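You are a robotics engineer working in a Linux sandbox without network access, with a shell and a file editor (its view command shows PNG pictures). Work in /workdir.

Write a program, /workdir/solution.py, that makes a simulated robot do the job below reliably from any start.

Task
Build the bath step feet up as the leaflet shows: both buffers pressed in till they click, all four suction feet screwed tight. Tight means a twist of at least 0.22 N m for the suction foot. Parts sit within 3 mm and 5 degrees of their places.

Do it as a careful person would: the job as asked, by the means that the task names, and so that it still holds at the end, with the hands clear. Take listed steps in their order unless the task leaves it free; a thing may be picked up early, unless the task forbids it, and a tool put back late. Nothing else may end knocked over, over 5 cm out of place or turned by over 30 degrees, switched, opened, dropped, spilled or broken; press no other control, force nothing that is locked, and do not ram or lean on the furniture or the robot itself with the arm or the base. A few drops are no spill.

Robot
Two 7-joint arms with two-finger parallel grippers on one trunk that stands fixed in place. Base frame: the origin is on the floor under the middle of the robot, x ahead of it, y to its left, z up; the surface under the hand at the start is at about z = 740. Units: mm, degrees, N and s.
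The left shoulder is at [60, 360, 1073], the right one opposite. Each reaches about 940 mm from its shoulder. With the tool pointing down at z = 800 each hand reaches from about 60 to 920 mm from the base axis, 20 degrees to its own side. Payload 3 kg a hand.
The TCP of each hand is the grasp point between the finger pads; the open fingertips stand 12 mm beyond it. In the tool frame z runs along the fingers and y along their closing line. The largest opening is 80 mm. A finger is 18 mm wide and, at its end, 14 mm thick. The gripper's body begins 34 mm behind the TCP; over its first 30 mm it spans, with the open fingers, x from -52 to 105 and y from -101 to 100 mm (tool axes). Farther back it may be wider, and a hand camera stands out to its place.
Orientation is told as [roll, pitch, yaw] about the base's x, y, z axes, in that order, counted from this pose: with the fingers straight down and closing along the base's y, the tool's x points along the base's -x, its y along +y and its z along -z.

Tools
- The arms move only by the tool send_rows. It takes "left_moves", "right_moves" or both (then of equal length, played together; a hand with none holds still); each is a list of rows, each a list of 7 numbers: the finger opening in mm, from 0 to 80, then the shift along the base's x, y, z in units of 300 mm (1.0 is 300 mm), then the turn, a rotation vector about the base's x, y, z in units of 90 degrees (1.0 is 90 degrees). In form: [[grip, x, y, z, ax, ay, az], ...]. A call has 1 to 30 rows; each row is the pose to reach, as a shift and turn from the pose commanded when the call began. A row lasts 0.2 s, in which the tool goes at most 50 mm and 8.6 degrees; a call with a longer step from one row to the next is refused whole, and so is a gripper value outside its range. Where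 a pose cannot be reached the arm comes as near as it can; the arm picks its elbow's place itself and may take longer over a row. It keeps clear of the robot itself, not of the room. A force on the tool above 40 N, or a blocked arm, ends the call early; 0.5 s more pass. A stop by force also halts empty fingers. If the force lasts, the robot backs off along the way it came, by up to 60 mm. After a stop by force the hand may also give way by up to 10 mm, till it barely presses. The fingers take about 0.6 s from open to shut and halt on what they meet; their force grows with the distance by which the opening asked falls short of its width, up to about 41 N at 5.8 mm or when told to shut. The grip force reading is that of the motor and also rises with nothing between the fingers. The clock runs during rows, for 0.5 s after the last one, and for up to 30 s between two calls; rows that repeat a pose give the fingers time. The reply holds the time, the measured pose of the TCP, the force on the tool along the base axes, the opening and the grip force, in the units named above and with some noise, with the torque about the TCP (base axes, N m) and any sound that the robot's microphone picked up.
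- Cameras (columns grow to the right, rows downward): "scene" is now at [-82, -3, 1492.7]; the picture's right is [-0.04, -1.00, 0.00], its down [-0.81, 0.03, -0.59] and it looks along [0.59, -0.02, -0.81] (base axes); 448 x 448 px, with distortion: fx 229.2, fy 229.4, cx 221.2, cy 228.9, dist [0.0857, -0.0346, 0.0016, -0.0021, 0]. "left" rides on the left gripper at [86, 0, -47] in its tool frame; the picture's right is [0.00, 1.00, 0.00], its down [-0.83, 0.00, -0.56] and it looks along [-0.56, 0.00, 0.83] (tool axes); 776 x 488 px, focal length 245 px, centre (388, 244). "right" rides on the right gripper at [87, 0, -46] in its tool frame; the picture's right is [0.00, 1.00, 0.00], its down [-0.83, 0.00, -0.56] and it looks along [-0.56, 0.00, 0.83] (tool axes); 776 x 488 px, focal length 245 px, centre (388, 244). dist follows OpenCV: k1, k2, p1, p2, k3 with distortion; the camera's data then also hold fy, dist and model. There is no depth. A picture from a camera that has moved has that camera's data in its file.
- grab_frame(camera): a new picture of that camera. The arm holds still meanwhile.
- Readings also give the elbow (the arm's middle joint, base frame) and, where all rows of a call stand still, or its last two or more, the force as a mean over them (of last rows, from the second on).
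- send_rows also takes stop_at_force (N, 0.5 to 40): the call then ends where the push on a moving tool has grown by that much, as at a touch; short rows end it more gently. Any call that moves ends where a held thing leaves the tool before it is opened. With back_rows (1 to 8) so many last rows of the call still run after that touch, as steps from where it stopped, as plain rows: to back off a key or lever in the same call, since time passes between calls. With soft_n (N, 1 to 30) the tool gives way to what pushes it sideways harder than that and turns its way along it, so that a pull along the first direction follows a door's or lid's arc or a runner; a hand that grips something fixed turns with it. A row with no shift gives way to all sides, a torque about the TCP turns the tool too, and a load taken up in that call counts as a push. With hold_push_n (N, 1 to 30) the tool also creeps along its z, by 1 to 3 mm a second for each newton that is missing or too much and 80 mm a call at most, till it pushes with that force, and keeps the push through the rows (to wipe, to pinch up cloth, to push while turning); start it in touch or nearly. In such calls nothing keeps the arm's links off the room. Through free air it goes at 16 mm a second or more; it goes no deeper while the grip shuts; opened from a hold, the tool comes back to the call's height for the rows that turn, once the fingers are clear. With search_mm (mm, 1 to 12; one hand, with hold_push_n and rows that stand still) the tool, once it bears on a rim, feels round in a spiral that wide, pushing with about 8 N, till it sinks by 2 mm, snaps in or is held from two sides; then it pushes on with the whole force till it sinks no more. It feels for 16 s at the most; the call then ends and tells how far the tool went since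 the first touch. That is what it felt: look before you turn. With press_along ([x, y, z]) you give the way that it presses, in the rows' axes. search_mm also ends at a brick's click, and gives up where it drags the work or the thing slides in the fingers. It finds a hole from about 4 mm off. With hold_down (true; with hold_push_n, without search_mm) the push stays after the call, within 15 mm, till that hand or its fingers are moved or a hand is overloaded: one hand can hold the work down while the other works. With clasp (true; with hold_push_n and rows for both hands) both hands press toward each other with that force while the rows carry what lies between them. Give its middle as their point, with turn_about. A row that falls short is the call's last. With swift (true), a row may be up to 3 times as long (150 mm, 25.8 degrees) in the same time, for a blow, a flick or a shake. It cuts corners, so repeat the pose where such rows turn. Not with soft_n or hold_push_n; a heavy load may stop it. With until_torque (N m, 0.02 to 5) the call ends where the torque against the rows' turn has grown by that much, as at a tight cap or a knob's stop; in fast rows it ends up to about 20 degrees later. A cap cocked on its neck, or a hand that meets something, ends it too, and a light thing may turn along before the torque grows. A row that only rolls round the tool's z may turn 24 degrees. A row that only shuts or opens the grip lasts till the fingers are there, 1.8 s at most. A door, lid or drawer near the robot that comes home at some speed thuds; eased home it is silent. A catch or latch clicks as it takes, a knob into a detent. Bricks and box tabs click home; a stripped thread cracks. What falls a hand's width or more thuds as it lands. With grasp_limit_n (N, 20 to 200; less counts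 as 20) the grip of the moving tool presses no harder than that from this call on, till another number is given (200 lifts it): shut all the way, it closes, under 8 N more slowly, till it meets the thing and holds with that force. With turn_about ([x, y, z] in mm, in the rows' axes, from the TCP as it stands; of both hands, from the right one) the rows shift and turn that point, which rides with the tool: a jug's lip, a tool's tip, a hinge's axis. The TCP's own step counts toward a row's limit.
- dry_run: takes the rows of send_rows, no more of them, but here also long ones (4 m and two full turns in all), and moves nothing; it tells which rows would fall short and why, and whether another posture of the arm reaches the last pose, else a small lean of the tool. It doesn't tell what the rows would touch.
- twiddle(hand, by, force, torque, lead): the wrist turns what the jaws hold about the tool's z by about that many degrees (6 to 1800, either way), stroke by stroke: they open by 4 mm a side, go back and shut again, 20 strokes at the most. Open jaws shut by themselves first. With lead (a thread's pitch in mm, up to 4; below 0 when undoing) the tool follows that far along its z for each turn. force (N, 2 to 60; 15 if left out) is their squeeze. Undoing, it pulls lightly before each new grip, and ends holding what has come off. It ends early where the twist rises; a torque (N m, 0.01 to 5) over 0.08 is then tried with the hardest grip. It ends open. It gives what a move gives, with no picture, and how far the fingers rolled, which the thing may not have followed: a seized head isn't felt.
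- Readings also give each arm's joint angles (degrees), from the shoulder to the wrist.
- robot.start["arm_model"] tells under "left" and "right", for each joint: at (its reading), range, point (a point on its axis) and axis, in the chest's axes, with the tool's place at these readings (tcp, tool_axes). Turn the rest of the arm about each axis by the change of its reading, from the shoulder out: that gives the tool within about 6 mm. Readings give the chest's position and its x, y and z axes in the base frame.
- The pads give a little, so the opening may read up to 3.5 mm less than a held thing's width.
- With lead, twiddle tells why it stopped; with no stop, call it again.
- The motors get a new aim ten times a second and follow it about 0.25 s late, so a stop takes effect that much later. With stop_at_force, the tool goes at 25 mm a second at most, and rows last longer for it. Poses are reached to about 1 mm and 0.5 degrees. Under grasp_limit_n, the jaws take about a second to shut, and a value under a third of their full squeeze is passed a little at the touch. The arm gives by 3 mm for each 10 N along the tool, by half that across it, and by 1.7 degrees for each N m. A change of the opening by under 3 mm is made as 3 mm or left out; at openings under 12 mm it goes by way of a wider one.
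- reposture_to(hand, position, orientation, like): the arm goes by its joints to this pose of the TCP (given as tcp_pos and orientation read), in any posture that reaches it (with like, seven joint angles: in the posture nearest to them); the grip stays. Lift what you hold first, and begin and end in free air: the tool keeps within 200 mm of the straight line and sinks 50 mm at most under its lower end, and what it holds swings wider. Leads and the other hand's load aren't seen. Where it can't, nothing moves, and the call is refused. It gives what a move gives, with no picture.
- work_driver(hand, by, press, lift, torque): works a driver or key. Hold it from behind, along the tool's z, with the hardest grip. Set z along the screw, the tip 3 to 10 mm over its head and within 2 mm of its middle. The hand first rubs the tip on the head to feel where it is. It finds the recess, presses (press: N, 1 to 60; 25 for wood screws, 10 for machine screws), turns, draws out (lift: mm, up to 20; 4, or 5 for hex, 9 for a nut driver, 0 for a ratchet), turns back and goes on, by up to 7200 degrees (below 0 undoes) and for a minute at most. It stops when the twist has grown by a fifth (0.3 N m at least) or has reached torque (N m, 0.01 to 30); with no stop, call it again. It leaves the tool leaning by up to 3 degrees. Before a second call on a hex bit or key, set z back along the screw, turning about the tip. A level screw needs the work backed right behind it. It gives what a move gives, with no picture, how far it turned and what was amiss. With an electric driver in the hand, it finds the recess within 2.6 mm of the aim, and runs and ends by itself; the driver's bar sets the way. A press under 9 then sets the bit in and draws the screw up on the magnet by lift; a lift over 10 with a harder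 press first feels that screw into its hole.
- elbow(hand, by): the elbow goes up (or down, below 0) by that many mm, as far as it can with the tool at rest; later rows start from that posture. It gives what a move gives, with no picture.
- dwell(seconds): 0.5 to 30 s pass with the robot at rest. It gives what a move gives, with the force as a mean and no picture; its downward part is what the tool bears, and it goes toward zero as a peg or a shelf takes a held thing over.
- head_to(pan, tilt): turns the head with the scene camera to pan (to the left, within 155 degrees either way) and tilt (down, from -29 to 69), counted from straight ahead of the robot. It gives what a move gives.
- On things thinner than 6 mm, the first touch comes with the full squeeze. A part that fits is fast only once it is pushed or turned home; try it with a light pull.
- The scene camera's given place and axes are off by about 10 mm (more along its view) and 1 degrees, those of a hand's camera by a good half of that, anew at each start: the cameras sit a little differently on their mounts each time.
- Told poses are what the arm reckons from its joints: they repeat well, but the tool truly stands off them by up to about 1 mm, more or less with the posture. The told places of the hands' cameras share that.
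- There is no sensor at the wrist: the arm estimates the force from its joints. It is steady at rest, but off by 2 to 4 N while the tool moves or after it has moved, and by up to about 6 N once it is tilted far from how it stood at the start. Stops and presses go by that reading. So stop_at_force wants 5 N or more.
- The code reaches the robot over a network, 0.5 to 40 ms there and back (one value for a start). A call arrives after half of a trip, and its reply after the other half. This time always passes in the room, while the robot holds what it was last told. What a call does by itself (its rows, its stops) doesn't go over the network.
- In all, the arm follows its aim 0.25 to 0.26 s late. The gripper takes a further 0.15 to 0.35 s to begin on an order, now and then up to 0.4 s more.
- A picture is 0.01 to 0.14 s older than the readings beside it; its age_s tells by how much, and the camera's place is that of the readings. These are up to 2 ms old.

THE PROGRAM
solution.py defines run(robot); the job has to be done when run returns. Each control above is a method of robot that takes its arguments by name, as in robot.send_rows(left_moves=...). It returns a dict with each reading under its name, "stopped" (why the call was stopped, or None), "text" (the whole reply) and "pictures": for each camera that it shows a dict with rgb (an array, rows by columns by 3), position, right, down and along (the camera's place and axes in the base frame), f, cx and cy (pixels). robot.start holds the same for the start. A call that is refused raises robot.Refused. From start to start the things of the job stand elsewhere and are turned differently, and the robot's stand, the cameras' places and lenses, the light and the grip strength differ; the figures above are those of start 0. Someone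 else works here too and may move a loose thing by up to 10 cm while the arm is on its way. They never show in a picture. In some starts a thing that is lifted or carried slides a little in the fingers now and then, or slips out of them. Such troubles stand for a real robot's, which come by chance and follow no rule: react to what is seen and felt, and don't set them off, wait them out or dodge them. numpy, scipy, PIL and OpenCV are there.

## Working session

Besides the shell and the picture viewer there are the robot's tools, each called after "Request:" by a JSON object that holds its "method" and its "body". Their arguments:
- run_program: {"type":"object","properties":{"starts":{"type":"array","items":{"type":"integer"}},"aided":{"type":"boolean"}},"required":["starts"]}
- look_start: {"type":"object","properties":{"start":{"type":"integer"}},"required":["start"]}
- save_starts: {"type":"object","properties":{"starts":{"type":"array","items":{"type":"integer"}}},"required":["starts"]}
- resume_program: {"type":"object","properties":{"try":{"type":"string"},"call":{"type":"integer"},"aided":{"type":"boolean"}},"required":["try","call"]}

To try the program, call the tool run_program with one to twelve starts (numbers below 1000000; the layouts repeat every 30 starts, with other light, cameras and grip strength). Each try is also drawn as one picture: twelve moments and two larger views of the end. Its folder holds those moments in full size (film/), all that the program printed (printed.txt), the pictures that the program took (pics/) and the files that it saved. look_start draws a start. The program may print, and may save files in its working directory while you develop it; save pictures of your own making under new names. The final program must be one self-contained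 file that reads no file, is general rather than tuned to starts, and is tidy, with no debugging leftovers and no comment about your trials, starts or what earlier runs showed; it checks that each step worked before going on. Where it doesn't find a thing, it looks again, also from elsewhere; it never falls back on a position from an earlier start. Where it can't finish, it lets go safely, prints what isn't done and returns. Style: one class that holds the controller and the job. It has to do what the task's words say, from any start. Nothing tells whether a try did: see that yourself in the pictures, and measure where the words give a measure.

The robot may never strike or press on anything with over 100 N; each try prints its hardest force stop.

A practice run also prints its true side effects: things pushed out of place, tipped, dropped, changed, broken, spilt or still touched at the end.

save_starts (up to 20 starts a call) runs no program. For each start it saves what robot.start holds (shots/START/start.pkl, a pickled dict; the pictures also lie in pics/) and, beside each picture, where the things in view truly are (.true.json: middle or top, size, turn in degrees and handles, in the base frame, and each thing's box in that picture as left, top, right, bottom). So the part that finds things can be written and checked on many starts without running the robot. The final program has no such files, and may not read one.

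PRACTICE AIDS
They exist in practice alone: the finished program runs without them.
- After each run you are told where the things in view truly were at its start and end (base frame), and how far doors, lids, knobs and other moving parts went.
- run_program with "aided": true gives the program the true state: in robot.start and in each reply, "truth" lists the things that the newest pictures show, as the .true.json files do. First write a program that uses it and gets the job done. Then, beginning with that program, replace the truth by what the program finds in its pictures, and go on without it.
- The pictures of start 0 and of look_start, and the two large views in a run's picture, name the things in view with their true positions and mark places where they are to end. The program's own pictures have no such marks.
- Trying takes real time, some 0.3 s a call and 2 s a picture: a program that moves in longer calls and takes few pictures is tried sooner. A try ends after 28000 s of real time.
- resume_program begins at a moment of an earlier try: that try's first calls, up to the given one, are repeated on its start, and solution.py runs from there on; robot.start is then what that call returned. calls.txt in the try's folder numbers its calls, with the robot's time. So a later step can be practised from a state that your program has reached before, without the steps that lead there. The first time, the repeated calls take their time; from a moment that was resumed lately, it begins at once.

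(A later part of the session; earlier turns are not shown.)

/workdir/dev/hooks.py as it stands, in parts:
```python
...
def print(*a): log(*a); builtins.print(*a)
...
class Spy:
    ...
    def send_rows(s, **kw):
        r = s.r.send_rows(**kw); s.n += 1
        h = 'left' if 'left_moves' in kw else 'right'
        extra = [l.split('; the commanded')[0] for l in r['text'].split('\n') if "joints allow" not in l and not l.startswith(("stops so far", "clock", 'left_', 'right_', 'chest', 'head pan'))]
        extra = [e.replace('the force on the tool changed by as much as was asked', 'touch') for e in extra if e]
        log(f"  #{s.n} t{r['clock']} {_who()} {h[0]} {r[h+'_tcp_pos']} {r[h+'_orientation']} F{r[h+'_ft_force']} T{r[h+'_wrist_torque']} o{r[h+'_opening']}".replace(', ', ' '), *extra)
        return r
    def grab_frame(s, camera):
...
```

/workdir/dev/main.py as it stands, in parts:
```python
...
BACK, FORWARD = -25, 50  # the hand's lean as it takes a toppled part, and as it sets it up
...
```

View /workdir/dev/retry026.png

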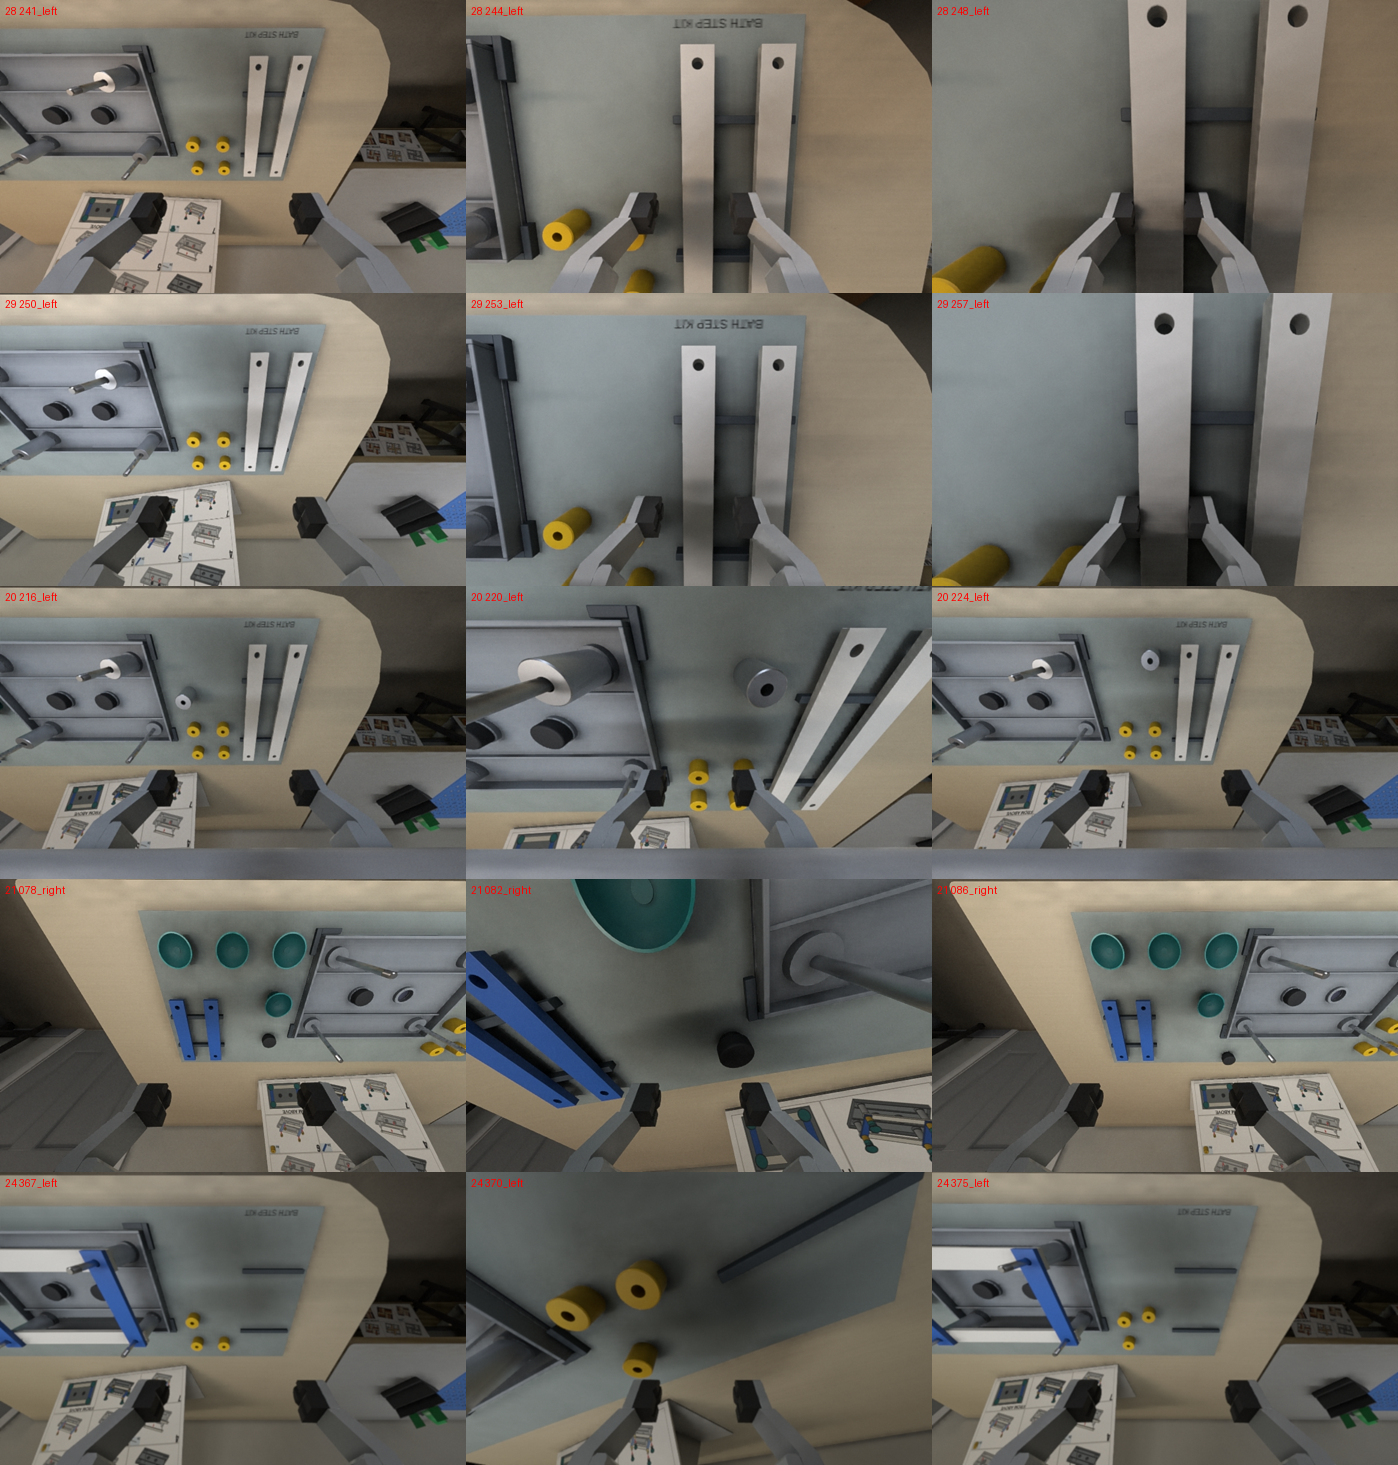

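```bash
cd /workdir && python - <<'E'
from PIL import Image, ImageDraw
rows=[(28,["253_left","256_left"]),(29,["262_left","265_left"])]
W,H=620,390
sheet=Image.new("RGB",(W*2,H*2))
for r,(s,fs) in enumerate(rows):
    for c,f in enumerate(fs):
        im=Image.open(f"runs/026_start{s}/pics/{f}.png").convert("RGB").resize((W,H)); ImageDraw.Draw(im).text((5,5),f"{s} {f}",fill=(255,0,0)); sheet.paste(im,(W*c,H*r))
sheet.save("dev/slip026.png")
E
cmp solution.py runs/026_start29/solution.py && echo "solution.py is the version that was run"; grep -n -E "open\(|truth|pickle|import " solution.py
grep -h "torque grew" runs/024_start*/log.txt | sed -E 's/.*T\[[^ ]+ [^ ]+ ([^]]+)\].*/\1/' | sort -g | sed -n '1p;$p'
```

```text
solution.py is the version that was run
8:from itertools import combinations, product
9:from types import SimpleNamespace as Record
11:import cv2
12:import numpy as np
13:from scipy.optimize import least_squares
14:from scipy.spatial.transform import Rotation
-0.79
-0.02
```

View /workdir/dev/slip026.png

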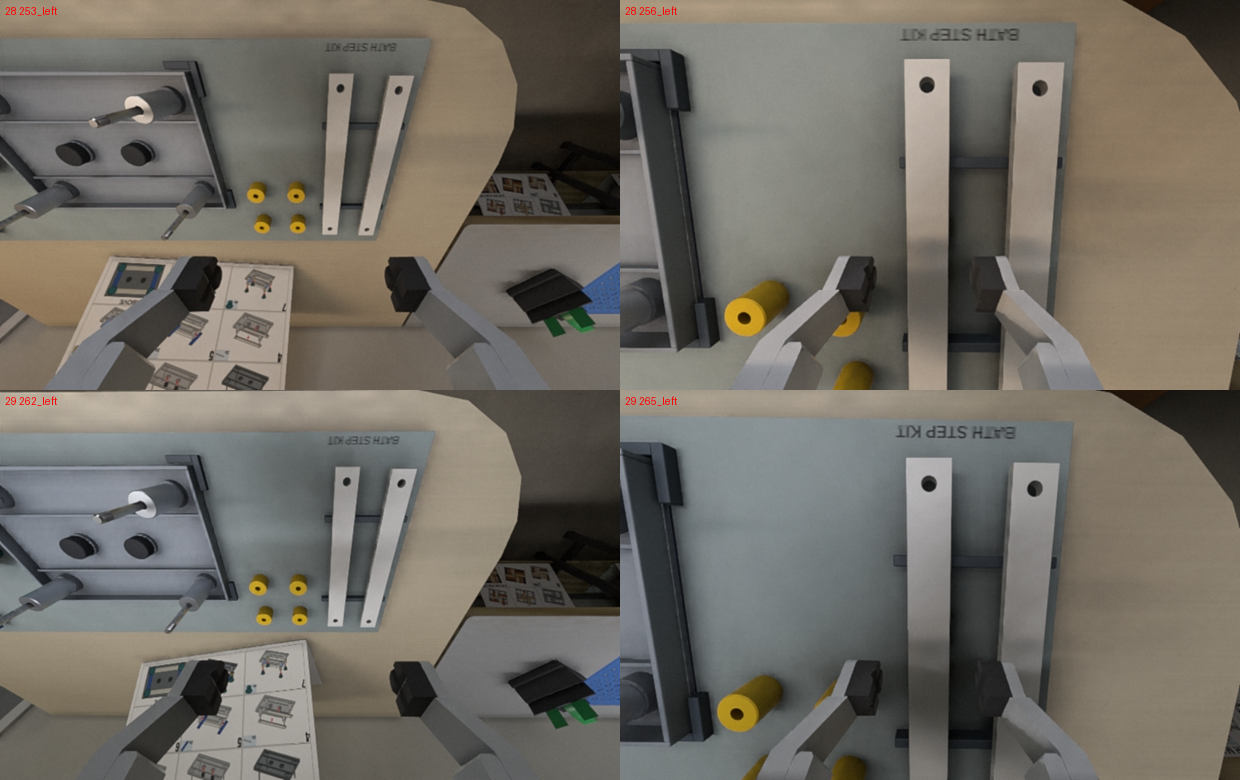

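```bash
cd /workdir && for d in runs/024_start*; do echo "$d: $(grep -h 'torque grew' $d/log.txt | sed -E 's/.*\] \[[^ ]+ [^ ]+ ([^]]+)\] F.*T\[[^ ]+ [^ ]+ ([^]]+)\].*/\1°:\2/' | tr '\n' ' ')"; done; grep -h -B3 -A6 -E "T\[[^ ]+ [^ ]+ -0.02\].*torque grew" runs/024_start*/log.txt | cut -c1-200
```

```text
runs/024_start15: 67.9°:-0.39 75.0°:-0.48 60.2°:-0.41 69.5°:-0.51 65.2°:-0.35 72.2°:-0.47 61.0°:-0.43 69.3°:-0.58 
runs/024_start16: 70.6°:-0.4 76.0°:-0.23 61.2°:-0.62 70.9°:-0.55 58.1°:-0.61 66.9°:-0.34 59.2°:-0.74 67.8°:-0.62 
runs/024_start17: 65.7°:-0.45 72.8°:-0.36 63.8°:-0.02 71.4°:-0.6 59.4°:-0.46 68.6°:-0.45 64.3°:-0.53 72.2°:-0.5 
runs/024_start18: 65.3°:-0.5 73.8°:-0.53 61.0°:-0.79 67.5°:-0.66 60.1°:-0.65 64.1°:-0.59 60.6°:-0.7 69.5°:-0.47 
runs/024_start19: 61.2°:-0.5 70.5°:-0.48 61.8°:-0.52 69.7°:-0.66 65.9°:-0.14 67.7°:-0.42 57.8°:-0.7 65.4°:-0.48 
runs/024_start70: 75.6°:-0.15 77.7°:-0.15 66.2°:-0.59 67.1°:-0.53 61.9°:-0.61 70.2°:-0.4 63.0°:-0.55 69.4°:-0.68 
  #453 t671.7 screw_tight<drive_home r [492.2 70.9 890.7] [0.2 0.0 -89.8] F[1.0 -1.5 1.0] T[0.17 0.02 -0.09] o62.0
  #454 t673.9 screw_tight<drive_home r [492.5 70.4 890.3] [-0.1 0.0 90.5] F[-0.3 -1.5 0.9] T[0.11 -0.01 -0.14] o62.0
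  #455 t675.5 holds<screw_tight r [492.3 70.1 890.5] [-0.2 -0.1 90.1] F[-1.0 -1.3 4.3] T[0.06 -0.12 -0.07] o48.2
  #456 t677.0 screw_tight<drive_home r [492.2 70.6 890.3] [-0.1 -0.4 63.8] F[0.2 1.1 0.4] T[0.25 0.09 -0.02] o48.2 stopped in row 5 (right hand): the torque grew by the amount asked
  #457 t678.1 screw_tight<drive_home r [492.2 70.5 890.2] [-0.1 -0.4 64.3] F[-0.6 -0.8 0.2] T[0.11 -0.13 0.1] o62.0
  #458 t678.9 screw_tight<drive_home r [492.0 69.5 890.6] [-0.3 0.1 74.5] F[0.0 -0.3 0.8] T[0.05 0.05 -0.09] o62.0
  #459 t680.3 holds<screw_tight r [491.9 69.6 890.6] [-0.2 0.1 74.5] F[0.0 -0.4 0.8] T[-0.12 -0.4 -0.34] o47.7
  #460 t681.4 screw_tight<drive_home r [491.9 69.6 890.6] [-0.2 0.1 71.4] F[-1.1 -0.6 1.9] T[0.11 -0.17 -0.6] o47.5 stopped in row 3 (right hand): the torque grew by the amount asked
  #461 t682.5 screw_tight<drive_home r [491.9 69.5 890.6] [-0.2 0.1 72.4] F[-0.5 -1.3 1.3] T[0.15 -0.1 -0.04] o61.6
  #462 t683.5 rise<drive_home r [492.0 69.8 944.2] [-0.3 0.0 72.4] F[-0.2 -1.5 1.7] T[0.11 -0.09 -0.1] o61.6
```

```bash
cd /workdir && grep -n -B14 -A8 -m1 "torque grew" runs/024_start70/log.txt | cut -c1-200; echo; grep -n -B3 -A6 -E "T\[[^ ]+ [^ ]+ -0.23\].*torque grew" runs/024_start16/log.txt | cut -c1-200; ls dev; cat dev/hooks.py | head -80
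```

```text
506-  #386 t554.3 screw_tight<drive_home r [628.1 71.3 891.7] [-0.2 0.1 90.6] F[0.8 -0.2 -0.5] T[0.01 0.23 -0.04] o61.8
507-  #387 t556.1 holds<screw_tight r [628.6 70.8 891.8] [-0.1 0.1 90.5] F[0.5 0.0 2.0] T[-0.11 0.15 0.12] o48.1
508-  #388 t558.4 screw_tight<drive_home r [628.5 70.8 890.7] [0.0 0.3 -89.6] F[-0.8 -0.3 4.9] T[0.07 0.1 0.03] o47.7
509-  #389 t560.1 screw_tight<drive_home r [628.5 70.7 890.6] [0.0 0.3 -89.6] F[0.1 0.0 0.8] T[-0.07 0.14 0.08] o61.8
510-  #390 t562.3 screw_tight<drive_home r [628.5 70.7 890.4] [-0.1 0.4 91.0] F[0.5 0.9 -0.8] T[-0.09 0.1 0.17] o61.8
511-  #391 t563.9 holds<screw_tight r [628.7 70.6 890.2] [-0.1 0.3 90.4] F[0.6 0.8 -0.2] T[-0.11 0.22 -0.05] o48.3
512-  #392 t566.2 screw_tight<drive_home r [628.5 71.2 889.4] [-0.1 0.3 -89.8] F[0.0 -1.7 5.0] T[0.08 0.23 0.17] o48.3
513-  #393 t567.4 screw_tight<drive_home r [628.5 70.8 887.7] [-0.1 0.3 -89.8] F[1.1 -0.7 1.6] T[-0.02 0.22 0.08] o62.1
514-  #394 t569.5 screw_tight<drive_home r [628.6 71.1 889.7] [-0.2 0.3 90.6] F[0.5 -1.0 0.5] T[0.09 0.19 -0.05] o62.1
515-  #395 t571.1 holds<screw_tight r [628.7 70.9 889.6] [-0.5 0.3 90.2] F[-2.2 -1.2 0.1] T[0.1 -0.41 0.03] o47.9
516-  #396 t575.4 screw_tight<drive_home r [629.0 70.5 889.1] [-0.6 0.2 -89.2] F[0.2 -1.1 4.4] T[-0.14 0.42 0.13] o47.9
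517-  #397 t576.5 screw_tight<drive_home r [628.7 70.7 887.0] [-0.1 0.1 -89.7] F[-0.2 -0.6 0.3] T[0.15 0.21 0.03] o61.8
518-  #398 t578.6 screw_tight<drive_home r [628.5 70.7 889.1] [0.1 0.6 91.0] F[0.0 0.3 0.6] T[-0.07 0.23 0.2] o61.8
519-  #399 t580.3 holds<screw_tight r [628.7 70.8 889.6] [0.1 0.2 90.6] F[0.1 0.1 0.7] T[-0.24 0.25 -0.08] o47.7
520:  #400 t581.6 screw_tight<drive_home r [628.8 70.8 889.6] [0.1 0.1 75.6] F[-0.1 1.0 0.2] T[-0.15 0.15 -0.15] o47.7 stopped in row 4 (right hand): the torque grew by the amount asked
521-  #401 t582.7 screw_tight<drive_home r [628.7 70.8 889.4] [0.1 0.1 76.1] F[-0.1 0.7 0.7] T[-0.17 0.11 0.12] o61.6
522-  #402 t583.4 screw_tight<drive_home r [628.6 71.0 889.4] [0.0 0.1 86.1] F[0.1 0.3 0.7] T[-0.23 0.21 0.01] o61.6
523-  #403 t585.0 holds<screw_tight r [628.6 70.8 889.2] [-0.3 0.1 86.1] F[-1.5 -0.2 1.0] T[-0.15 0.01 0.15] o47.3
524-  #404 t586.4 screw_tight<drive_home r [628.6 70.8 889.2] [-0.4 0.1 77.7] F[-1.0 -0.2 1.4] T[0.13 0.18 -0.15] o47.3 stopped in row 4 (right hand): the torque grew by the amount asked
525-  #405 t587.7 screw_tight<drive_home r [629.0 70.1 888.7] [-0.4 0.1 78.4] F[0.4 0.1 0.8] T[0.01 0.25 0.05] o61.4
526-  #406 t588.6 rise<drive_home r [628.9 70.8 944.0] [-0.4 0.1 78.5] F[0.3 0.2 -0.5] T[-0.08 0.12 0.08] o61.4
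527-  #407 PIC 95 over_seat<drive_home
528-* over_seat ('suction foot', -0.5, 0.63, 0.63) cpu0.1

537-  #413 t613.2 screw_tight<drive_home r [629.3 70.6 889.0] [0.0 0.1 71.4] F[0.3 -0.1 0.6] T[0.06 -0.05 0.09] o61.3
538-  #414 t613.9 screw_tight<drive_home r [628.9 70.0 888.9] [-0.1 0.1 81.6] F[1.3 0.3 -1.6] T[0.18 0.17 0.02] o61.3
539-  #415 t615.5 holds<screw_tight r [628.9 70.0 889.2] [-0.4 0.1 81.5] F[-2.0 -1.6 0.1] T[0.32 -0.06 0.35] o47.3
540:  #416 t616.7 screw_tight<drive_home r [628.9 70.2 889.2] [-0.4 0.2 76.0] F[0.0 -0.8 -0.3] T[0.24 -0.04 -0.23] o47.3 stopped in row 4 (right hand): the torque grew by the amount asked
541-  #417 t617.9 screw_tight<drive_home r [628.8 70.2 889.1] [-0.4 0.2 77.0] F[1.1 0.9 -1.2] T[0.12 0.15 0.09] o62.2
542-  #418 t618.8 rise<drive_home r [629.1 69.7 943.3] [-0.4 0.1 77.0] F[0.9 0.2 -1.7] T[0.15 0.02 -0.08] o62.2
543-  #419 PIC 98 over_seat<drive_home
544-* over_seat ('suction foot', -0.8, 0.65, 0.65) cpu0.1
545-* mount =========== suction foot (68, 115, 0) t=618.8 cpu2.4
546-  #420 t621.8 travel<survey r [530.9 -334.8 988.0] [0.2 -0.1 0.9] F[0.0 -0.1 -1.0] T[0.2 0.01 -0.02] o80.1
base.py
buf026.png
build.sh
cal_l.npy
cal_r.npy
e1.py
ed1.py
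ed2.py
ed3.py
ed4.py
end026_a.png
end026_b.png
exp_common.py
fit.py
geo.py
hooks.py
lg.sh
m1.py
m2.py
m3.py
main.py
main_018.py
main_019.py
main_020.py
main_022.py
main_024.py
main_a.py
mont.py
off.py
retry026.png
rp.py
slides.py
slip026.png
t1.py
t10.py
t11.py
t12.py
t13.py
t14.py
t15.py
t16.py
t17.py
t18.py
t19.py
t2.py
t20.py
t21.py
t22.py
t23.py
t24.py
t25.py
t26.py
t27.py
t28.py
t29.py
t3.py
t30.py
t31.py
t32.py
t33.py
t34.py
t35.py
t36.py
t37.py
t38.py
t39.py
t4.py
t40.py
t41.py
t42.py
t43.py
t44.py
t5.py
t6.py
t7.py
t8.py
t9.py
up.py
vote.py
which.py
x1.py
x2.py
x3.py
x4.py
x5.py
x5a.py


# ---- development hooks (not part of the final program)
import pickle, sys, time, traceback, builtins
np.set_printoptions(precision=2, suppress=True, linewidth=220, legacy='1.25')
STATES = []
LOG = open('log.txt', 'w')
def log(*a): builtins.print(*a, file=LOG, flush=True)
def print(*a): log(*a); builtins.print(*a)
def _who(n=2):
    f = sys._getframe(n); names = []
    while f and len(names) < 2:
        if f.f_code.co_name not in ('move', 'go', 'fly', 'look', 'wrapped', '<lambda>', '<genexpr>', '<listcomp>', 'send_rows', 'grab_frame'): names.append(f.f_code.co_name)
        f = f.f_back
    return '<'.join(names)
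def nm(p):
    if not p: return None
    for vs in TOPPLED.values():
        for k, v in enumerate(vs):
            if v is p: return f'{v.name}{k}'
    return p.name
class Spy:
    def __init__(s, robot): s.r = robot; s.start = robot.start; s.Refused = robot.Refused; s.n = 0; s.pics = 0; s.truth = None; s.picture = None
    def __getattr__(s, k): return getattr(s.r, k)
    def send_rows(s, **kw):
        r = s.r.send_rows(**kw); s.n += 1
        h = 'left' if 'left_moves' in kw else 'right'
        extra = [l.split('; the commanded')[0] for l in r['text'].split('\n') if "joints allow" not in l and not l.startswith(("stops so far", "clock", 'left_', 'right_', 'chest', 'head pan'))]
        extra = [e.replace('the force on the tool changed by as much as was asked', 'touch') for e in extra if e]
        log(f"  #{s.n} t{r['clock']} {_who()} {h[0]} {r[h+'_tcp_pos']} {r[h+'_orientation']} F{r[h+'_ft_force']} T{r[h+'_wrist_torque']} o{r[h+'_opening']}".replace(', ', ' '), *extra)
        return r
    def grab_frame(s, camera):
        r = s.r.grab_frame(camera=camera); s.n += 1; s.pics += 1
        s.truth = r.get('truth')
        b = s.b; arm = [a for a in b.arms if a.name == camera][0]
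        STATES.append(dict(n=s.n, who=_who(), arm={**vars(arm), 'held': nm(arm.held), 'grip': None, 'first_views': {}, 'loose': [(nm(p), q) for p, q in arm.loose]}, built=[(nm(p), q) for p, q in b.built],
                           stands=list(b.stands), reading={k: v for k, v in b.reading.items() if k not in ('pictures', 'arm_model', 'truth')}, truth=s.truth,
                           pic={k: v for k, v in r['pictures'][camera].items() if k != 'rgb'}))
        log(f"  #{s.n} PIC {s.pics} {_who()}")
        return r
_fit = fit
FITS = []
def fit(*a, **k):
    r = _fit(*a, **k); FITS.append(r[1]); return r
def _wrap(name, after):
    inner = getattr(StepBuilder, name)
    def wrapped(self, *a, **k):
        FITS.clear(); t = time.process_time()
        try: r = inner(self, *a, **k)
        except RuntimeError: log('*', name, 'FAILED', np.round(FITS[-4:], 2)); raise
        log('*', name, after(self, r, *a), f'cpu{time.process_time()-t:.1f}')
        return r
    setattr(StepBuilder, name, wrapped)
def _truth(s, part, p):
    c = [t for t in s.robot.truth or [] if part.name.endswith(t['name'])]
    if not c: return ''
    t = min(c, key=lambda t: np.linalg.norm(np.array(t['centre']) - p)); return f"TRUE {t['centre']} yaw{t['yaw']} tilt{t['tilt']}"
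_wrap('calibrate_arm', lambda s, r, arm, *a: (arm.name, vector(arm.correction), vector(arm.tread)))
_wrap('track_tread', lambda s, r, arm, v: (vector(r), np.round(FITS, 2)))
_wrap('track_held', lambda s, r, arm, v, *a: (arm.held.name, vector(arm.in_hand), np.round(FITS, 2), apply(v.hand @ arm.in_hand, [0, 0, arm.held.height / 2]), _truth(s, arm.held, v.hand[:3, 3])))
_wrap('survey', lambda s, r, arm, *a: ' '.join(f"{nm(p)[:4] if 'topp' not in p.name else nm(p)}({q[0,3]:.0f},{q[1,3]:.0f})" for p, q in arm.loose))
_wrap('take', lambda s, r, arm, part, place: (nm(part), vector(place), vector(arm.in_hand), np.round(FITS, 2), _truth(s, part, place[:3, 3])))
_wrap('put_on', lambda s, r, arm, seat: (arm.held.name, 'over seat', round(r, 1)))
_wrap('start_brace', lambda s, r, *a: r)
_wrap('over_seat', lambda s, r, arm, part, seat: (part.name, r and round(r, 1), np.round(max(FITS), 2), np.round(FITS[0], 2)))
_wrap('mount', lambda s, r, part, *a: f"=========== {part.name} {a} t={s.reading['clock']}")
def job(b): b.run()
def run(robot):
    spy = Spy(robot); spy.b = StepBuilder(spy)
    try: job(spy.b)
    except Exception: print(traceback.format_exc())
    finally: pickle.dump(STATES, open('states.pkl', 'wb'))
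    print('BUILT', len(spy.b.built), 'clock', spy.b.reading['clock'])
```

```bash
cd /workdir && ls runs; ls *.md notes* dev/*.md dev/notes* 2>/dev/null; grep -l "torque grew" runs/*/log.txt runs/*/printed.txt 2>/dev/null | head -60
```

```text
002_start1
003_start1
004_start0
005_start0
006_start1
007_start1
008_start1
009_start1
010_start1
011_start1
012_start0
013_start0
014_start0
015_start2
016_start2
016_start3
017_start2
018_start2
019_start0
019_start1
019_start3
019_start4
019_start5
019_start6
019_start7
019_start8
020_start0
020_start1
020_start10
020_start11
020_start12
020_start14
020_start2
020_start3
020_start4
020_start5
020_start7
020_start9
021_start1
022_start38
022_start39
022_start40
022_start41
022_start42
022_start43
022_start44
022_start45
022_start46
022_start47
022_start48
022_start49
023_start60
023_start61
023_start62
023_start63
023_start64
023_start65
023_start66
023_start67
023_start68
023_start69
024_start15
024_start16
024_start17
024_start18
024_start19
024_start70
025_start71
025_start72
025_start73
025_start74
025_start75
025_start76
025_start77
025_start78
026_start20
026_start21
026_start22
026_start23
026_start24
026_start25
026_start26
026_start27
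026_start28
026_start29
runs/022_start38/log.txt
runs/022_start41/log.txt
runs/022_start42/log.txt
runs/022_start44/log.txt
runs/022_start47/log.txt
runs/022_start48/log.txt
runs/024_start15/log.txt
runs/024_start16/log.txt
runs/024_start17/log.txt
runs/024_start18/log.txt
runs/024_start19/log.txt
runs/024_start70/log.txt
runs/018_start2/printed.txt
runs/019_start4/printed.txt
runs/019_start5/printed.txt
runs/019_start6/printed.txt
runs/019_start7/printed.txt
```

```bash
cd /workdir; python - <<'E'
import glob,re
import numpy as np
# for each foot: yaws and readings at the torque stops, with the readings before
for f in sorted(glob.glob("runs/02[24]_start*/log.txt")):
    L=open(f).read().splitlines(); out=[]
    for i,l in enumerate(L):
        if "torque grew" in l:
            g=lambda l:(float(re.search(r"\] \[\S+ \S+ (\S+)\] F",l)[1]),float(re.search(r"T\[\S+ \S+ (\S+)\]",l)[1]))
            (y0,t0),(y1,t1)=g(L[i-1]),g(l)
            out.append(f"{y0:.0f}>{y1:.0f}:{t1:+.2f}")
    if out: print(f[5:16],' '.join(out))
E
```

```text
022_start38 90>68:-0.11 79>74:-0.11 90>62:-0.48 74>72:-0.24 91>61:-0.38 72>70:-0.29 90>53:-0.44 64>62:-0.54
022_start41 90>69:-0.47 80>77:-0.29 90>58:-0.56 70>68:-0.51 91>63:-0.37 73>65:-0.44 90>62:-0.20 73>71:-0.64
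022_start42 90>62:-0.46 73>70:-0.41 90>68:-0.05 78>76:-0.15 90>59:-0.57 70>68:-0.66 90>62:-0.59 73>71:-0.35
022_start44 90>68:-0.39 79>76:-0.42 90>67:-0.36 78>68:-0.30 90>68:-0.38 79>75:-0.50
022_start47 90>72:-0.40 83>68:-0.63 90>63:-0.61 74>66:-0.82 90>68:-0.30 79>67:-0.62 90>68:-0.20 78>72:-0.71
022_start48 90>68:-0.51 79>73:-0.40 91>63:-0.52 74>72:-0.41 90>66:-0.40 76>72:-0.44 90>57:-0.36 68>66:-0.79
024_start15 90>68:-0.39 79>75:-0.48 91>60:-0.41 71>70:-0.51 90>65:-0.35 76>72:-0.47 90>61:-0.43 72>69:-0.58
024_start16 90>71:-0.40 82>76:-0.23 90>61:-0.62 72>71:-0.55 91>58:-0.61 69>67:-0.34 90>59:-0.74 70>68:-0.62
024_start17 90>66:-0.45 76>73:-0.36 90>64:-0.02 74>71:-0.60 90>59:-0.46 71>69:-0.45 90>64:-0.53 75>72:-0.50
024_start18 90>65:-0.50 76>74:-0.53 90>61:-0.79 72>68:-0.66 90>60:-0.65 71>64:-0.59 90>61:-0.70 72>70:-0.47
024_start19 90>61:-0.50 72>70:-0.48 91>62:-0.52 73>70:-0.66 90>66:-0.14 76>68:-0.42 90>58:-0.70 69>65:-0.48
024_start70 91>76:-0.15 86>78:-0.15 90>66:-0.59 77>67:-0.53 91>62:-0.61 73>70:-0.40 90>63:-0.55 74>69:-0.68
```

```bash
cd /workdir && cp solution.py dev/final.py && tail -2 runs/026_start26/calls.txt && cat > dev/x6.py <<'E'
import numpy as np
from scipy.spatial.transform import Rotation as R
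def run(robot):
    s = robot.start
    aim = np.array([*s["right_tcp_pos"], s["right_orientation"][2]], float)
    def move(target, opening, pace=40, spin=8, rest=0):
        nonlocal aim
        target = np.array(target, float); gap = target - aim
        n = int(max(np.ceil(np.linalg.norm(gap[:3]) / pace), np.ceil(abs(gap[3]) / spin), 1))
        rows = [[opening, *(gap[:3] * k / n / 300), 0, 0, gap[3] * k / n / 90] for k in range(1, n + 1)]
        r = robot.send_rows(right_moves=[[float(v) for v in row] for row in rows + rows[-1:] * rest]); aim = target
        return r
    def feet():
        t = robot.grab_frame(camera="right")["truth"]
        return sorted((round(a["centre"][0]), round(a["centre"][1]), a["yaw"]) for a in t if "foot" in a["name"])
    for x, y in ((629, 70), (493, 69), (629, -160), (493, -161)):
        move([x, y, 960, 75], 62)
        print("foot", x, y, "before", feet())
        move([x, y, 889.5, 75], 62, pace=15, rest=2)
        move(aim, 0)
        r = robot.dwell(seconds=1); base = r["right_wrist_torque"][2]
        out = [f"{r['right_orientation'][2]}:{base}"]
        for k in range(10):
            r = move(aim - [0, 0, 0, 0.6], 0, rest=4)
            out.append(f"{aim[3]:.1f}/{r['right_orientation'][2]}:{r['right_wrist_torque'][2]}")
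            if r["right_wrist_torque"][2] < min(base, 0) - 0.5: break
        print("  ", *out)
        move(aim, 62)
        move([x, y, 960, 75], 62)
        print("   after", feet())
E
cp dev/x6.py solution.py
```

```text
590 902.3 s grab_frame
591 904.9 s send_rows
```

Request:
{"method": "resume_program", "body": {"try": "026_start26", "call": 591, "aided": true}}

```text
start 26: the program ran to its end; ended at 1006 s after 72 calls; force stops 0; side effects: none; picture: runs/027_start26/film.png
truly, at the start (base frame, mm): leg tube middle [480.0, 160.0, 777.0], turned -90.0 degrees; spacer middle [630.0, 160.0, 764.0], turned -90.0 degrees; leg tube middle [480.0, 225.0, 777.0], turned -90.0 degrees; spacer middle [630.0, 225.0, 764.0], turned -90.0 degrees; leg tube middle [550.0, 160.0, 777.0], turned -90.0 degrees; spacer middle [700.0, 160.0, 764.0], turned -90.0 degrees; leg tube middle [550.0, 225.0, 777.0], turned -90.0 degrees; spacer middle [700.0, 225.0, 764.0], turned -90.0 degrees; long brace middle [595.0, 353.0, 766.0], turned 0.0 degrees; cross brace middle [650.0, -377.0, 766.0], turned 0.0 degrees; long brace middle [595.0, 287.0, 766.0], turned 0.0 degrees; cross brace middle [650.0, -443.0, 766.0], turned 0.0 degrees; suction foot middle [480.0, -250.0, 769.0], turned -90.0 degrees; suction foot middle [480.0, -335.0, 769.0], turned -90.0 degrees; suction foot middle [570.0, -250.0, 769.0], turned -90.0 degrees; suction foot middle [480.0, -420.0, 769.0], turned -90.0 degrees
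truly, at the end (base frame, mm): leg tube middle [629.0, 70.0, 791.0], turned -61.0 degrees; spacer middle [629.0, 69.0, 844.0], turned -16.0 degrees; leg tube middle [493.0, 70.0, 791.0], turned -135.0 degrees; spacer middle [493.0, -160.0, 844.0], turned -136.0 degrees; leg tube middle [629.0, -161.0, 791.0], turned -90.0 degrees; spacer middle [494.0, 69.0, 844.0], turned -90.0 degrees; leg tube middle [493.0, -160.0, 791.0], turned -136.0 degrees; spacer middle [629.0, -161.0, 844.0], turned -60.0 degrees; long brace middle [493.0, -45.0, 820.0], turned 90.0 degrees; cross brace middle [561.0, 70.0, 828.0], turned 0.0 degrees; long brace middle [629.0, -45.0, 820.0], turned 90.0 degrees; cross brace middle [561.0, -161.0, 828.0], turned 0.0 degrees; suction foot middle [629.0, -160.0, 873.0], turned -174.0 degrees; suction foot middle [493.0, 70.0, 873.0], turned -165.0 degrees; suction foot middle [493.0, -160.0, 873.0], turned 156.0 degrees; suction foot middle [629.0, 70.0, 873.0], turned -164.0 degrees
foot 629 70 before [(493, -161, 158.0), (493, 69, -160.0), (629, -160, -171.0), (629, 70, -160.0)]
   75.3:-0.17 74.4/75.2:0.09 73.8/75.0:0.34 73.2/74.4:0.42 72.6/73.8:0.57 72.0/73.2:0.53 71.4/72.6:0.58 70.8/72.1:0.64 70.2/71.5:0.66 69.6/71.0:0.74 69.0/70.1:0.78
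   after [(493, -160, 158.0), (493, 70, -160.0), (629, -161, -171.0), (629, 69, -164.0)]
foot 493 69 before [(493, -160, 158.0), (493, 70, -160.0), (629, -161, -171.0), (629, 69, -164.0)]
   75.2:0.09 74.4/75.1:0.37 73.8/74.9:0.6 73.2/74.3:0.68 72.6/73.8:0.59 72.0/73.2:0.69 71.4/72.6:0.72 70.8/72.1:0.59 70.2/71.5:0.56 69.6/70.8:0.73 69.0/70.2:0.8
   after [(493, -160, 158.0), (493, 70, -165.0), (629, -160, -171.0), (629, 70, -164.0)]
foot 629 -160 before [(493, -160, 158.0), (493, 70, -165.0), (629, -160, -171.0), (629, 70, -164.0)]
   75.0:-0.11 74.4/74.9:0.08 73.8/74.5:0.3 73.2/74.2:0.26 72.6/73.6:0.37 72.0/73.0:0.43 71.4/72.4:0.41 70.8/71.9:0.39 70.2/71.4:0.3 69.6/70.8:0.41 69.0/70.3:0.47
   after [(493, -160, 158.0), (493, 70, -165.0), (629, -160, -174.0), (629, 70, -164.0)]
foot 493 -161 before [(493, -160, 158.0), (493, 70, -165.0), (629, -160, -174.0), (629, 70, -164.0)]
   75.2:0.0 74.4/75.2:0.25 73.8/75.0:0.66 73.2/74.8:0.68 72.6/74.2:0.61 72.0/73.6:0.68 71.4/72.6:0.5 70.8/72.4:0.58 70.2/71.8:0.86 69.6/71.3:0.85 69.0/70.9:1.03
   after [(493, -160, 156.0), (493, 70, -165.0), (629, -160, -174.0), (629, 70, -164.0)]
```

```bash
cd /workdir && cp dev/final.py solution.py && cmp solution.py runs/026_start26/solution.py && echo restored; cat runs/027*/printed.txt
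```

```text
restored
foot 629 70 before [(493, -161, 158.0), (493, 69, -160.0), (629, -160, -171.0), (629, 70, -160.0)]
   75.3:-0.17 74.4/75.2:0.09 73.8/75.0:0.34 73.2/74.4:0.42 72.6/73.8:0.57 72.0/73.2:0.53 71.4/72.6:0.58 70.8/72.1:0.64 70.2/71.5:0.66 69.6/71.0:0.74 69.0/70.1:0.78
   after [(493, -160, 158.0), (493, 70, -160.0), (629, -161, -171.0), (629, 69, -164.0)]
foot 493 69 before [(493, -160, 158.0), (493, 70, -160.0), (629, -161, -171.0), (629, 69, -164.0)]
   75.2:0.09 74.4/75.1:0.37 73.8/74.9:0.6 73.2/74.3:0.68 72.6/73.8:0.59 72.0/73.2:0.69 71.4/72.6:0.72 70.8/72.1:0.59 70.2/71.5:0.56 69.6/70.8:0.73 69.0/70.2:0.8
   after [(493, -160, 158.0), (493, 70, -165.0), (629, -160, -171.0), (629, 70, -164.0)]
foot 629 -160 before [(493, -160, 158.0), (493, 70, -165.0), (629, -160, -171.0), (629, 70, -164.0)]
   75.0:-0.11 74.4/74.9:0.08 73.8/74.5:0.3 73.2/74.2:0.26 72.6/73.6:0.37 72.0/73.0:0.43 71.4/72.4:0.41 70.8/71.9:0.39 70.2/71.4:0.3 69.6/70.8:0.41 69.0/70.3:0.47
   after [(493, -160, 158.0), (493, 70, -165.0), (629, -160, -174.0), (629, 70, -164.0)]
foot 493 -161 before [(493, -160, 158.0), (493, 70, -165.0), (629, -160, -174.0), (629, 70, -164.0)]
   75.2:0.0 74.4/75.2:0.25 73.8/75.0:0.66 73.2/74.8:0.68 72.6/74.2:0.61 72.0/73.6:0.68 71.4/72.6:0.5 70.8/72.4:0.58 70.2/71.8:0.86 69.6/71.3:0.85 69.0/70.9:1.03
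   after [(493, -160, 156.0), (493, 70, -165.0), (629, -160, -174.0), (629, 70, -164.0)]
```

```bash
cd /workdir && cmp solution.py dev/final.py && cmp solution.py dev/main.py && echo "solution.py intact" && cp dev/main.py dev/main_026.py
cat > dev/x7.py <<'E'
import numpy as np
def run(robot):
    s = robot.start
    aim = np.array([*s["right_tcp_pos"], s["right_orientation"][2]], float)
    def move(target, opening, pace=40, spin=8, rest=0, **opt):
        nonlocal aim
        target = np.array(target, float); gap = target - aim
        n = int(max(np.ceil(np.linalg.norm(gap[:3]) / pace), np.ceil(abs(gap[3]) / spin), 1))
        rows = [[opening, *(gap[:3] * k / n / 300), 0, 0, gap[3] * k / n / 90] for k in range(1, n + 1)]
        r = robot.send_rows(right_moves=[[float(v) for v in row] for row in rows + rows[-1:] * rest], **opt); aim = target
        if "heard" in r["text"]: print([l for l in r["text"].splitlines() if "heard" in l])
        return r
    def feet():
        t = robot.grab_frame(camera="right")["truth"]
        return sorted((round(a["centre"][0]), round(a["centre"][1]), a["yaw"]) for a in t if "foot" in a["name"])
    def steps(n, d, opening, limit=9):
        out = []
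        for k in range(n):
            r = move(aim + [0, 0, 0, d], opening, rest=3)
            out.append(f"{aim[3]:.0f}/{r['right_orientation'][2] - aim[3]:+.1f}:{r['right_wrist_torque'][2]:+.2f}")
            if r["right_wrist_torque"][2] > limit: break
        print("  ", *out)
    for x, y in ((629, -160), (629, 70), (493, 69)):
        move([x, y, 960, 60], 62)
        print("foot", x, y, "before", feet())
        move([x, y, 889.5, 60], 62, pace=15, rest=2)
        print(" free air"); steps(3, 2, 62); steps(3, -2, 62)
        move(aim, 0)
        print(" undo"); steps(14, 2, 0)
        print(" do up"); steps(24, -2, 0, 0.85)
        move(aim, 62)
        move([x, y, 960, aim[3]], 62)
        print("   after", feet())
E
cp dev/x7.py solution.py
```

```text
solution.py intact
```

Request:
{"method": "resume_program", "body": {"try": "026_start26", "call": 591, "aided": true}}

```text
start 26: the program ran to its end; ended at 1083 s after 136 calls; force stops 0; side effects: none; picture: runs/028_start26/film.png
truly, at the start (base frame, mm): leg tube middle [480.0, 160.0, 777.0], turned -90.0 degrees; spacer middle [630.0, 160.0, 764.0], turned -90.0 degrees; leg tube middle [480.0, 225.0, 777.0], turned -90.0 degrees; spacer middle [630.0, 225.0, 764.0], turned -90.0 degrees; leg tube middle [550.0, 160.0, 777.0], turned -90.0 degrees; spacer middle [700.0, 160.0, 764.0], turned -90.0 degrees; leg tube middle [550.0, 225.0, 777.0], turned -90.0 degrees; spacer middle [700.0, 225.0, 764.0], turned -90.0 degrees; long brace middle [595.0, 353.0, 766.0], turned 0.0 degrees; cross brace middle [650.0, -377.0, 766.0], turned 0.0 degrees; long brace middle [595.0, 287.0, 766.0], turned 0.0 degrees; cross brace middle [650.0, -443.0, 766.0], turned 0.0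 degrees; suction foot middle [480.0, -250.0, 769.0], turned -90.0 degrees; suction foot middle [480.0, -335.0, 769.0], turned -90.0 degrees; suction foot middle [570.0, -250.0, 769.0], turned -90.0 degrees; suction foot middle [480.0, -420.0, 769.0], turned -90.0 degrees
truly, at the end (base frame, mm): leg tube middle [629.0, 69.0, 791.0], turned -61.0 degrees; spacer middle [629.0, 69.0, 844.0], turned -16.0 degrees; leg tube middle [493.0, 70.0, 791.0], turned -135.0 degrees; leg tube middle [629.0, -161.0, 791.0], turned -90.0 degrees; spacer middle [494.0, 69.0, 844.0], turned -90.0 degrees; leg tube middle [493.0, -160.0, 791.0], turned -136.0 degrees; spacer middle [629.0, -161.0, 844.0], turned -60.0 degrees; long brace middle [493.0, -45.0, 820.0], turned 90.0 degrees; cross brace middle [561.0, 69.0, 828.0], turned 0.0 degrees; long brace middle [629.0, -46.0, 820.0], turned 90.0 degrees; cross brace middle [561.0, -161.0, 828.0], turned 0.0 degrees; suction foot middle [629.0, -161.0, 873.0], turned -168.0 degrees; suction foot middle [493.0, 70.0, 873.0], turned -172.0 degrees; suction foot middle [493.0, -160.0, 873.0], turned 158.0 degrees; suction foot middle [629.0, 69.0, 873.0], turned -170.0 degrees; stacking buffer middle [561.0, -1.0, 766.0], turned -90.0 degrees
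foot 629 -160 before [(493, -161, 158.0), (493, 69, -160.0), (629, -160, -171.0), (629, 70, -160.0)]
 free air
   62/+0.1:+0.04 64/+0.2:+0.00 66/-0.1:+0.01
   64/+0.2:-0.15 62/+0.0:-0.02 60/+0.1:+0.08
 undo
   62/-0.8:-0.37 64/-1.2:-0.84 66/-1.1:-0.61 68/-1.0:-0.69 70/-0.9:-0.76 72/-0.7:-0.50 74/-0.8:-0.58 76/-0.7:-0.60 78/-0.6:-0.39 80/-0.5:-0.30 82/-0.3:-0.05 84/-0.5:-0.20 86/-0.4:-0.21 88/-0.3:-0.24
 do up
   86/+0.7:+0.14 84/+0.5:+0.36 82/+0.6:+0.42 80/+0.7:+0.39 78/+0.8:+0.41 76/+1.0:+0.45 74/+1.1:+0.55 72/+0.8:+0.50 70/+1.1:+0.37 68/+1.0:+0.63 66/+1.5:+0.84 64/+1.5:+0.96
   after [(493, -161, 158.0), (493, 69, -160.0), (629, -160, -168.0), (629, 70, -160.0)]
foot 629 70 before [(493, -161, 158.0), (493, 69, -160.0), (629, 70, -160.0)]
 free air
   62/+0.0:+0.04 64/+0.1:+0.06 66/+0.0:-0.10
   64/+0.0:-0.04 62/+0.2:+0.07 60/+0.0:-0.06
 undo
   62/-1.0:-0.65 64/-0.7:-0.47 66/-0.8:-0.39 68/-0.7:-0.48 70/-0.4:-0.26 72/-0.2:-0.12 74/-0.5:-0.17 76/-0.2:-0.18 78/-0.1:-0.01 80/-0.3:-0.11 82/+0.0:-0.22 84/-0.1:+0.03 86/-0.2:-0.14 88/-0.1:-0.06
 do up
   86/+0.4:+0.18 84/+0.3:-0.01 82/+0.4:+0.06 80/+0.3:+0.20 78/+0.4:+0.27 76/+0.5:+0.22 74/+0.5:+0.25 72/+0.6:+0.22 70/+0.6:+0.27 68/+0.7:+0.29 66/+0.9:+0.26 64/+1.1:+0.52 62/+1.1:+0.60 60/+1.2:+0.55 58/+1.1:+0.63 56/+1.2:+0.68 54/+1.3:+0.69 52/+1.5:+0.66 50/+1.5:+0.69 48/+1.6:+0.72 46/+1.5:+1.06
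   after [(493, -160, 158.0), (493, 70, -160.0), (629, 70, -170.0)]
foot 493 69 before [(493, -160, 158.0), (493, 70, -160.0), (629, 70, -170.0)]
 free air
   62/+0.0:+0.17 64/-0.2:+0.07 66/-0.2:+0.00
   64/+0.3:+0.10 62/+0.2:+0.15 60/+0.4:+0.24
 undo
   62/-1.0:-0.49 64/-0.5:-0.52 66/-0.6:-0.36 68/-0.7:-0.40 70/-0.5:-0.29 72/-0.5:-0.34 74/-0.5:-0.31 76/-0.4:-0.43 78/-0.2:-0.15 80/-0.2:-0.19 82/-0.1:-0.16 84/+0.0:-0.06 86/+0.2:-0.03 88/+0.1:-0.15
 do up
   86/+0.2:+0.08 84/+0.1:+0.16 82/+0.3:+0.22 80/+0.4:-0.05 78/+0.4:+0.18 76/+0.4:+0.11 74/+0.5:+0.14 72/+0.6:+0.47 70/+0.6:+0.27 68/+0.6:+0.24 66/+0.8:+0.36 64/+1.0:+0.43 62/+1.0:+0.35 60/+1.0:+0.45 58/+0.9:+0.49 56/+1.4:+0.50 54/+1.3:+0.60 52/+1.4:+0.52 50/+1.5:+0.83 48/+1.7:+0.57 46/+1.5:+0.71 44/+1.7:+0.89
   after [(493, -160, 158.0), (493, 70, -172.0), (629, 69, -170.0)]
```

```bash
cd /workdir && cp dev/final.py solution.py && cat runs/028*/printed.txt
```

```text
foot 629 -160 before [(493, -161, 158.0), (493, 69, -160.0), (629, -160, -171.0), (629, 70, -160.0)]
 free air
   62/+0.1:+0.04 64/+0.2:+0.00 66/-0.1:+0.01
   64/+0.2:-0.15 62/+0.0:-0.02 60/+0.1:+0.08
 undo
   62/-0.8:-0.37 64/-1.2:-0.84 66/-1.1:-0.61 68/-1.0:-0.69 70/-0.9:-0.76 72/-0.7:-0.50 74/-0.8:-0.58 76/-0.7:-0.60 78/-0.6:-0.39 80/-0.5:-0.30 82/-0.3:-0.05 84/-0.5:-0.20 86/-0.4:-0.21 88/-0.3:-0.24
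 do up
   86/+0.7:+0.14 84/+0.5:+0.36 82/+0.6:+0.42 80/+0.7:+0.39 78/+0.8:+0.41 76/+1.0:+0.45 74/+1.1:+0.55 72/+0.8:+0.50 70/+1.1:+0.37 68/+1.0:+0.63 66/+1.5:+0.84 64/+1.5:+0.96
   after [(493, -161, 158.0), (493, 69, -160.0), (629, -160, -168.0), (629, 70, -160.0)]
foot 629 70 before [(493, -161, 158.0), (493, 69, -160.0), (629, 70, -160.0)]
 free air
   62/+0.0:+0.04 64/+0.1:+0.06 66/+0.0:-0.10
   64/+0.0:-0.04 62/+0.2:+0.07 60/+0.0:-0.06
 undo
   62/-1.0:-0.65 64/-0.7:-0.47 66/-0.8:-0.39 68/-0.7:-0.48 70/-0.4:-0.26 72/-0.2:-0.12 74/-0.5:-0.17 76/-0.2:-0.18 78/-0.1:-0.01 80/-0.3:-0.11 82/+0.0:-0.22 84/-0.1:+0.03 86/-0.2:-0.14 88/-0.1:-0.06
 do up
   86/+0.4:+0.18 84/+0.3:-0.01 82/+0.4:+0.06 80/+0.3:+0.20 78/+0.4:+0.27 76/+0.5:+0.22 74/+0.5:+0.25 72/+0.6:+0.22 70/+0.6:+0.27 68/+0.7:+0.29 66/+0.9:+0.26 64/+1.1:+0.52 62/+1.1:+0.60 60/+1.2:+0.55 58/+1.1:+0.63 56/+1.2:+0.68 54/+1.3:+0.69 52/+1.5:+0.66 50/+1.5:+0.69 48/+1.6:+0.72 46/+1.5:+1.06
   after [(493, -160, 158.0), (493, 70, -160.0), (629, 70, -170.0)]
foot 493 69 before [(493, -160, 158.0), (493, 70, -160.0), (629, 70, -170.0)]
 free air
   62/+0.0:+0.17 64/-0.2:+0.07 66/-0.2:+0.00
   64/+0.3:+0.10 62/+0.2:+0.15 60/+0.4:+0.24
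 undo
   62/-1.0:-0.49 64/-0.5:-0.52 66/-0.6:-0.36 68/-0.7:-0.40 70/-0.5:-0.29 72/-0.5:-0.34 74/-0.5:-0.31 76/-0.4:-0.43 78/-0.2:-0.15 80/-0.2:-0.19 82/-0.1:-0.16 84/+0.0:-0.06 86/+0.2:-0.03 88/+0.1:-0.15
 do up
   86/+0.2:+0.08 84/+0.1:+0.16 82/+0.3:+0.22 80/+0.4:-0.05 78/+0.4:+0.18 76/+0.4:+0.11 74/+0.5:+0.14 72/+0.6:+0.47 70/+0.6:+0.27 68/+0.6:+0.24 66/+0.8:+0.36 64/+1.0:+0.43 62/+1.0:+0.35 60/+1.0:+0.45 58/+0.9:+0.49 56/+1.4:+0.50 54/+1.3:+0.60 52/+1.4:+0.52 50/+1.5:+0.83 48/+1.7:+0.57 46/+1.5:+0.71 44/+1.7:+0.89
   after [(493, -160, 158.0), (493, 70, -172.0), (629, 69, -170.0)]
```

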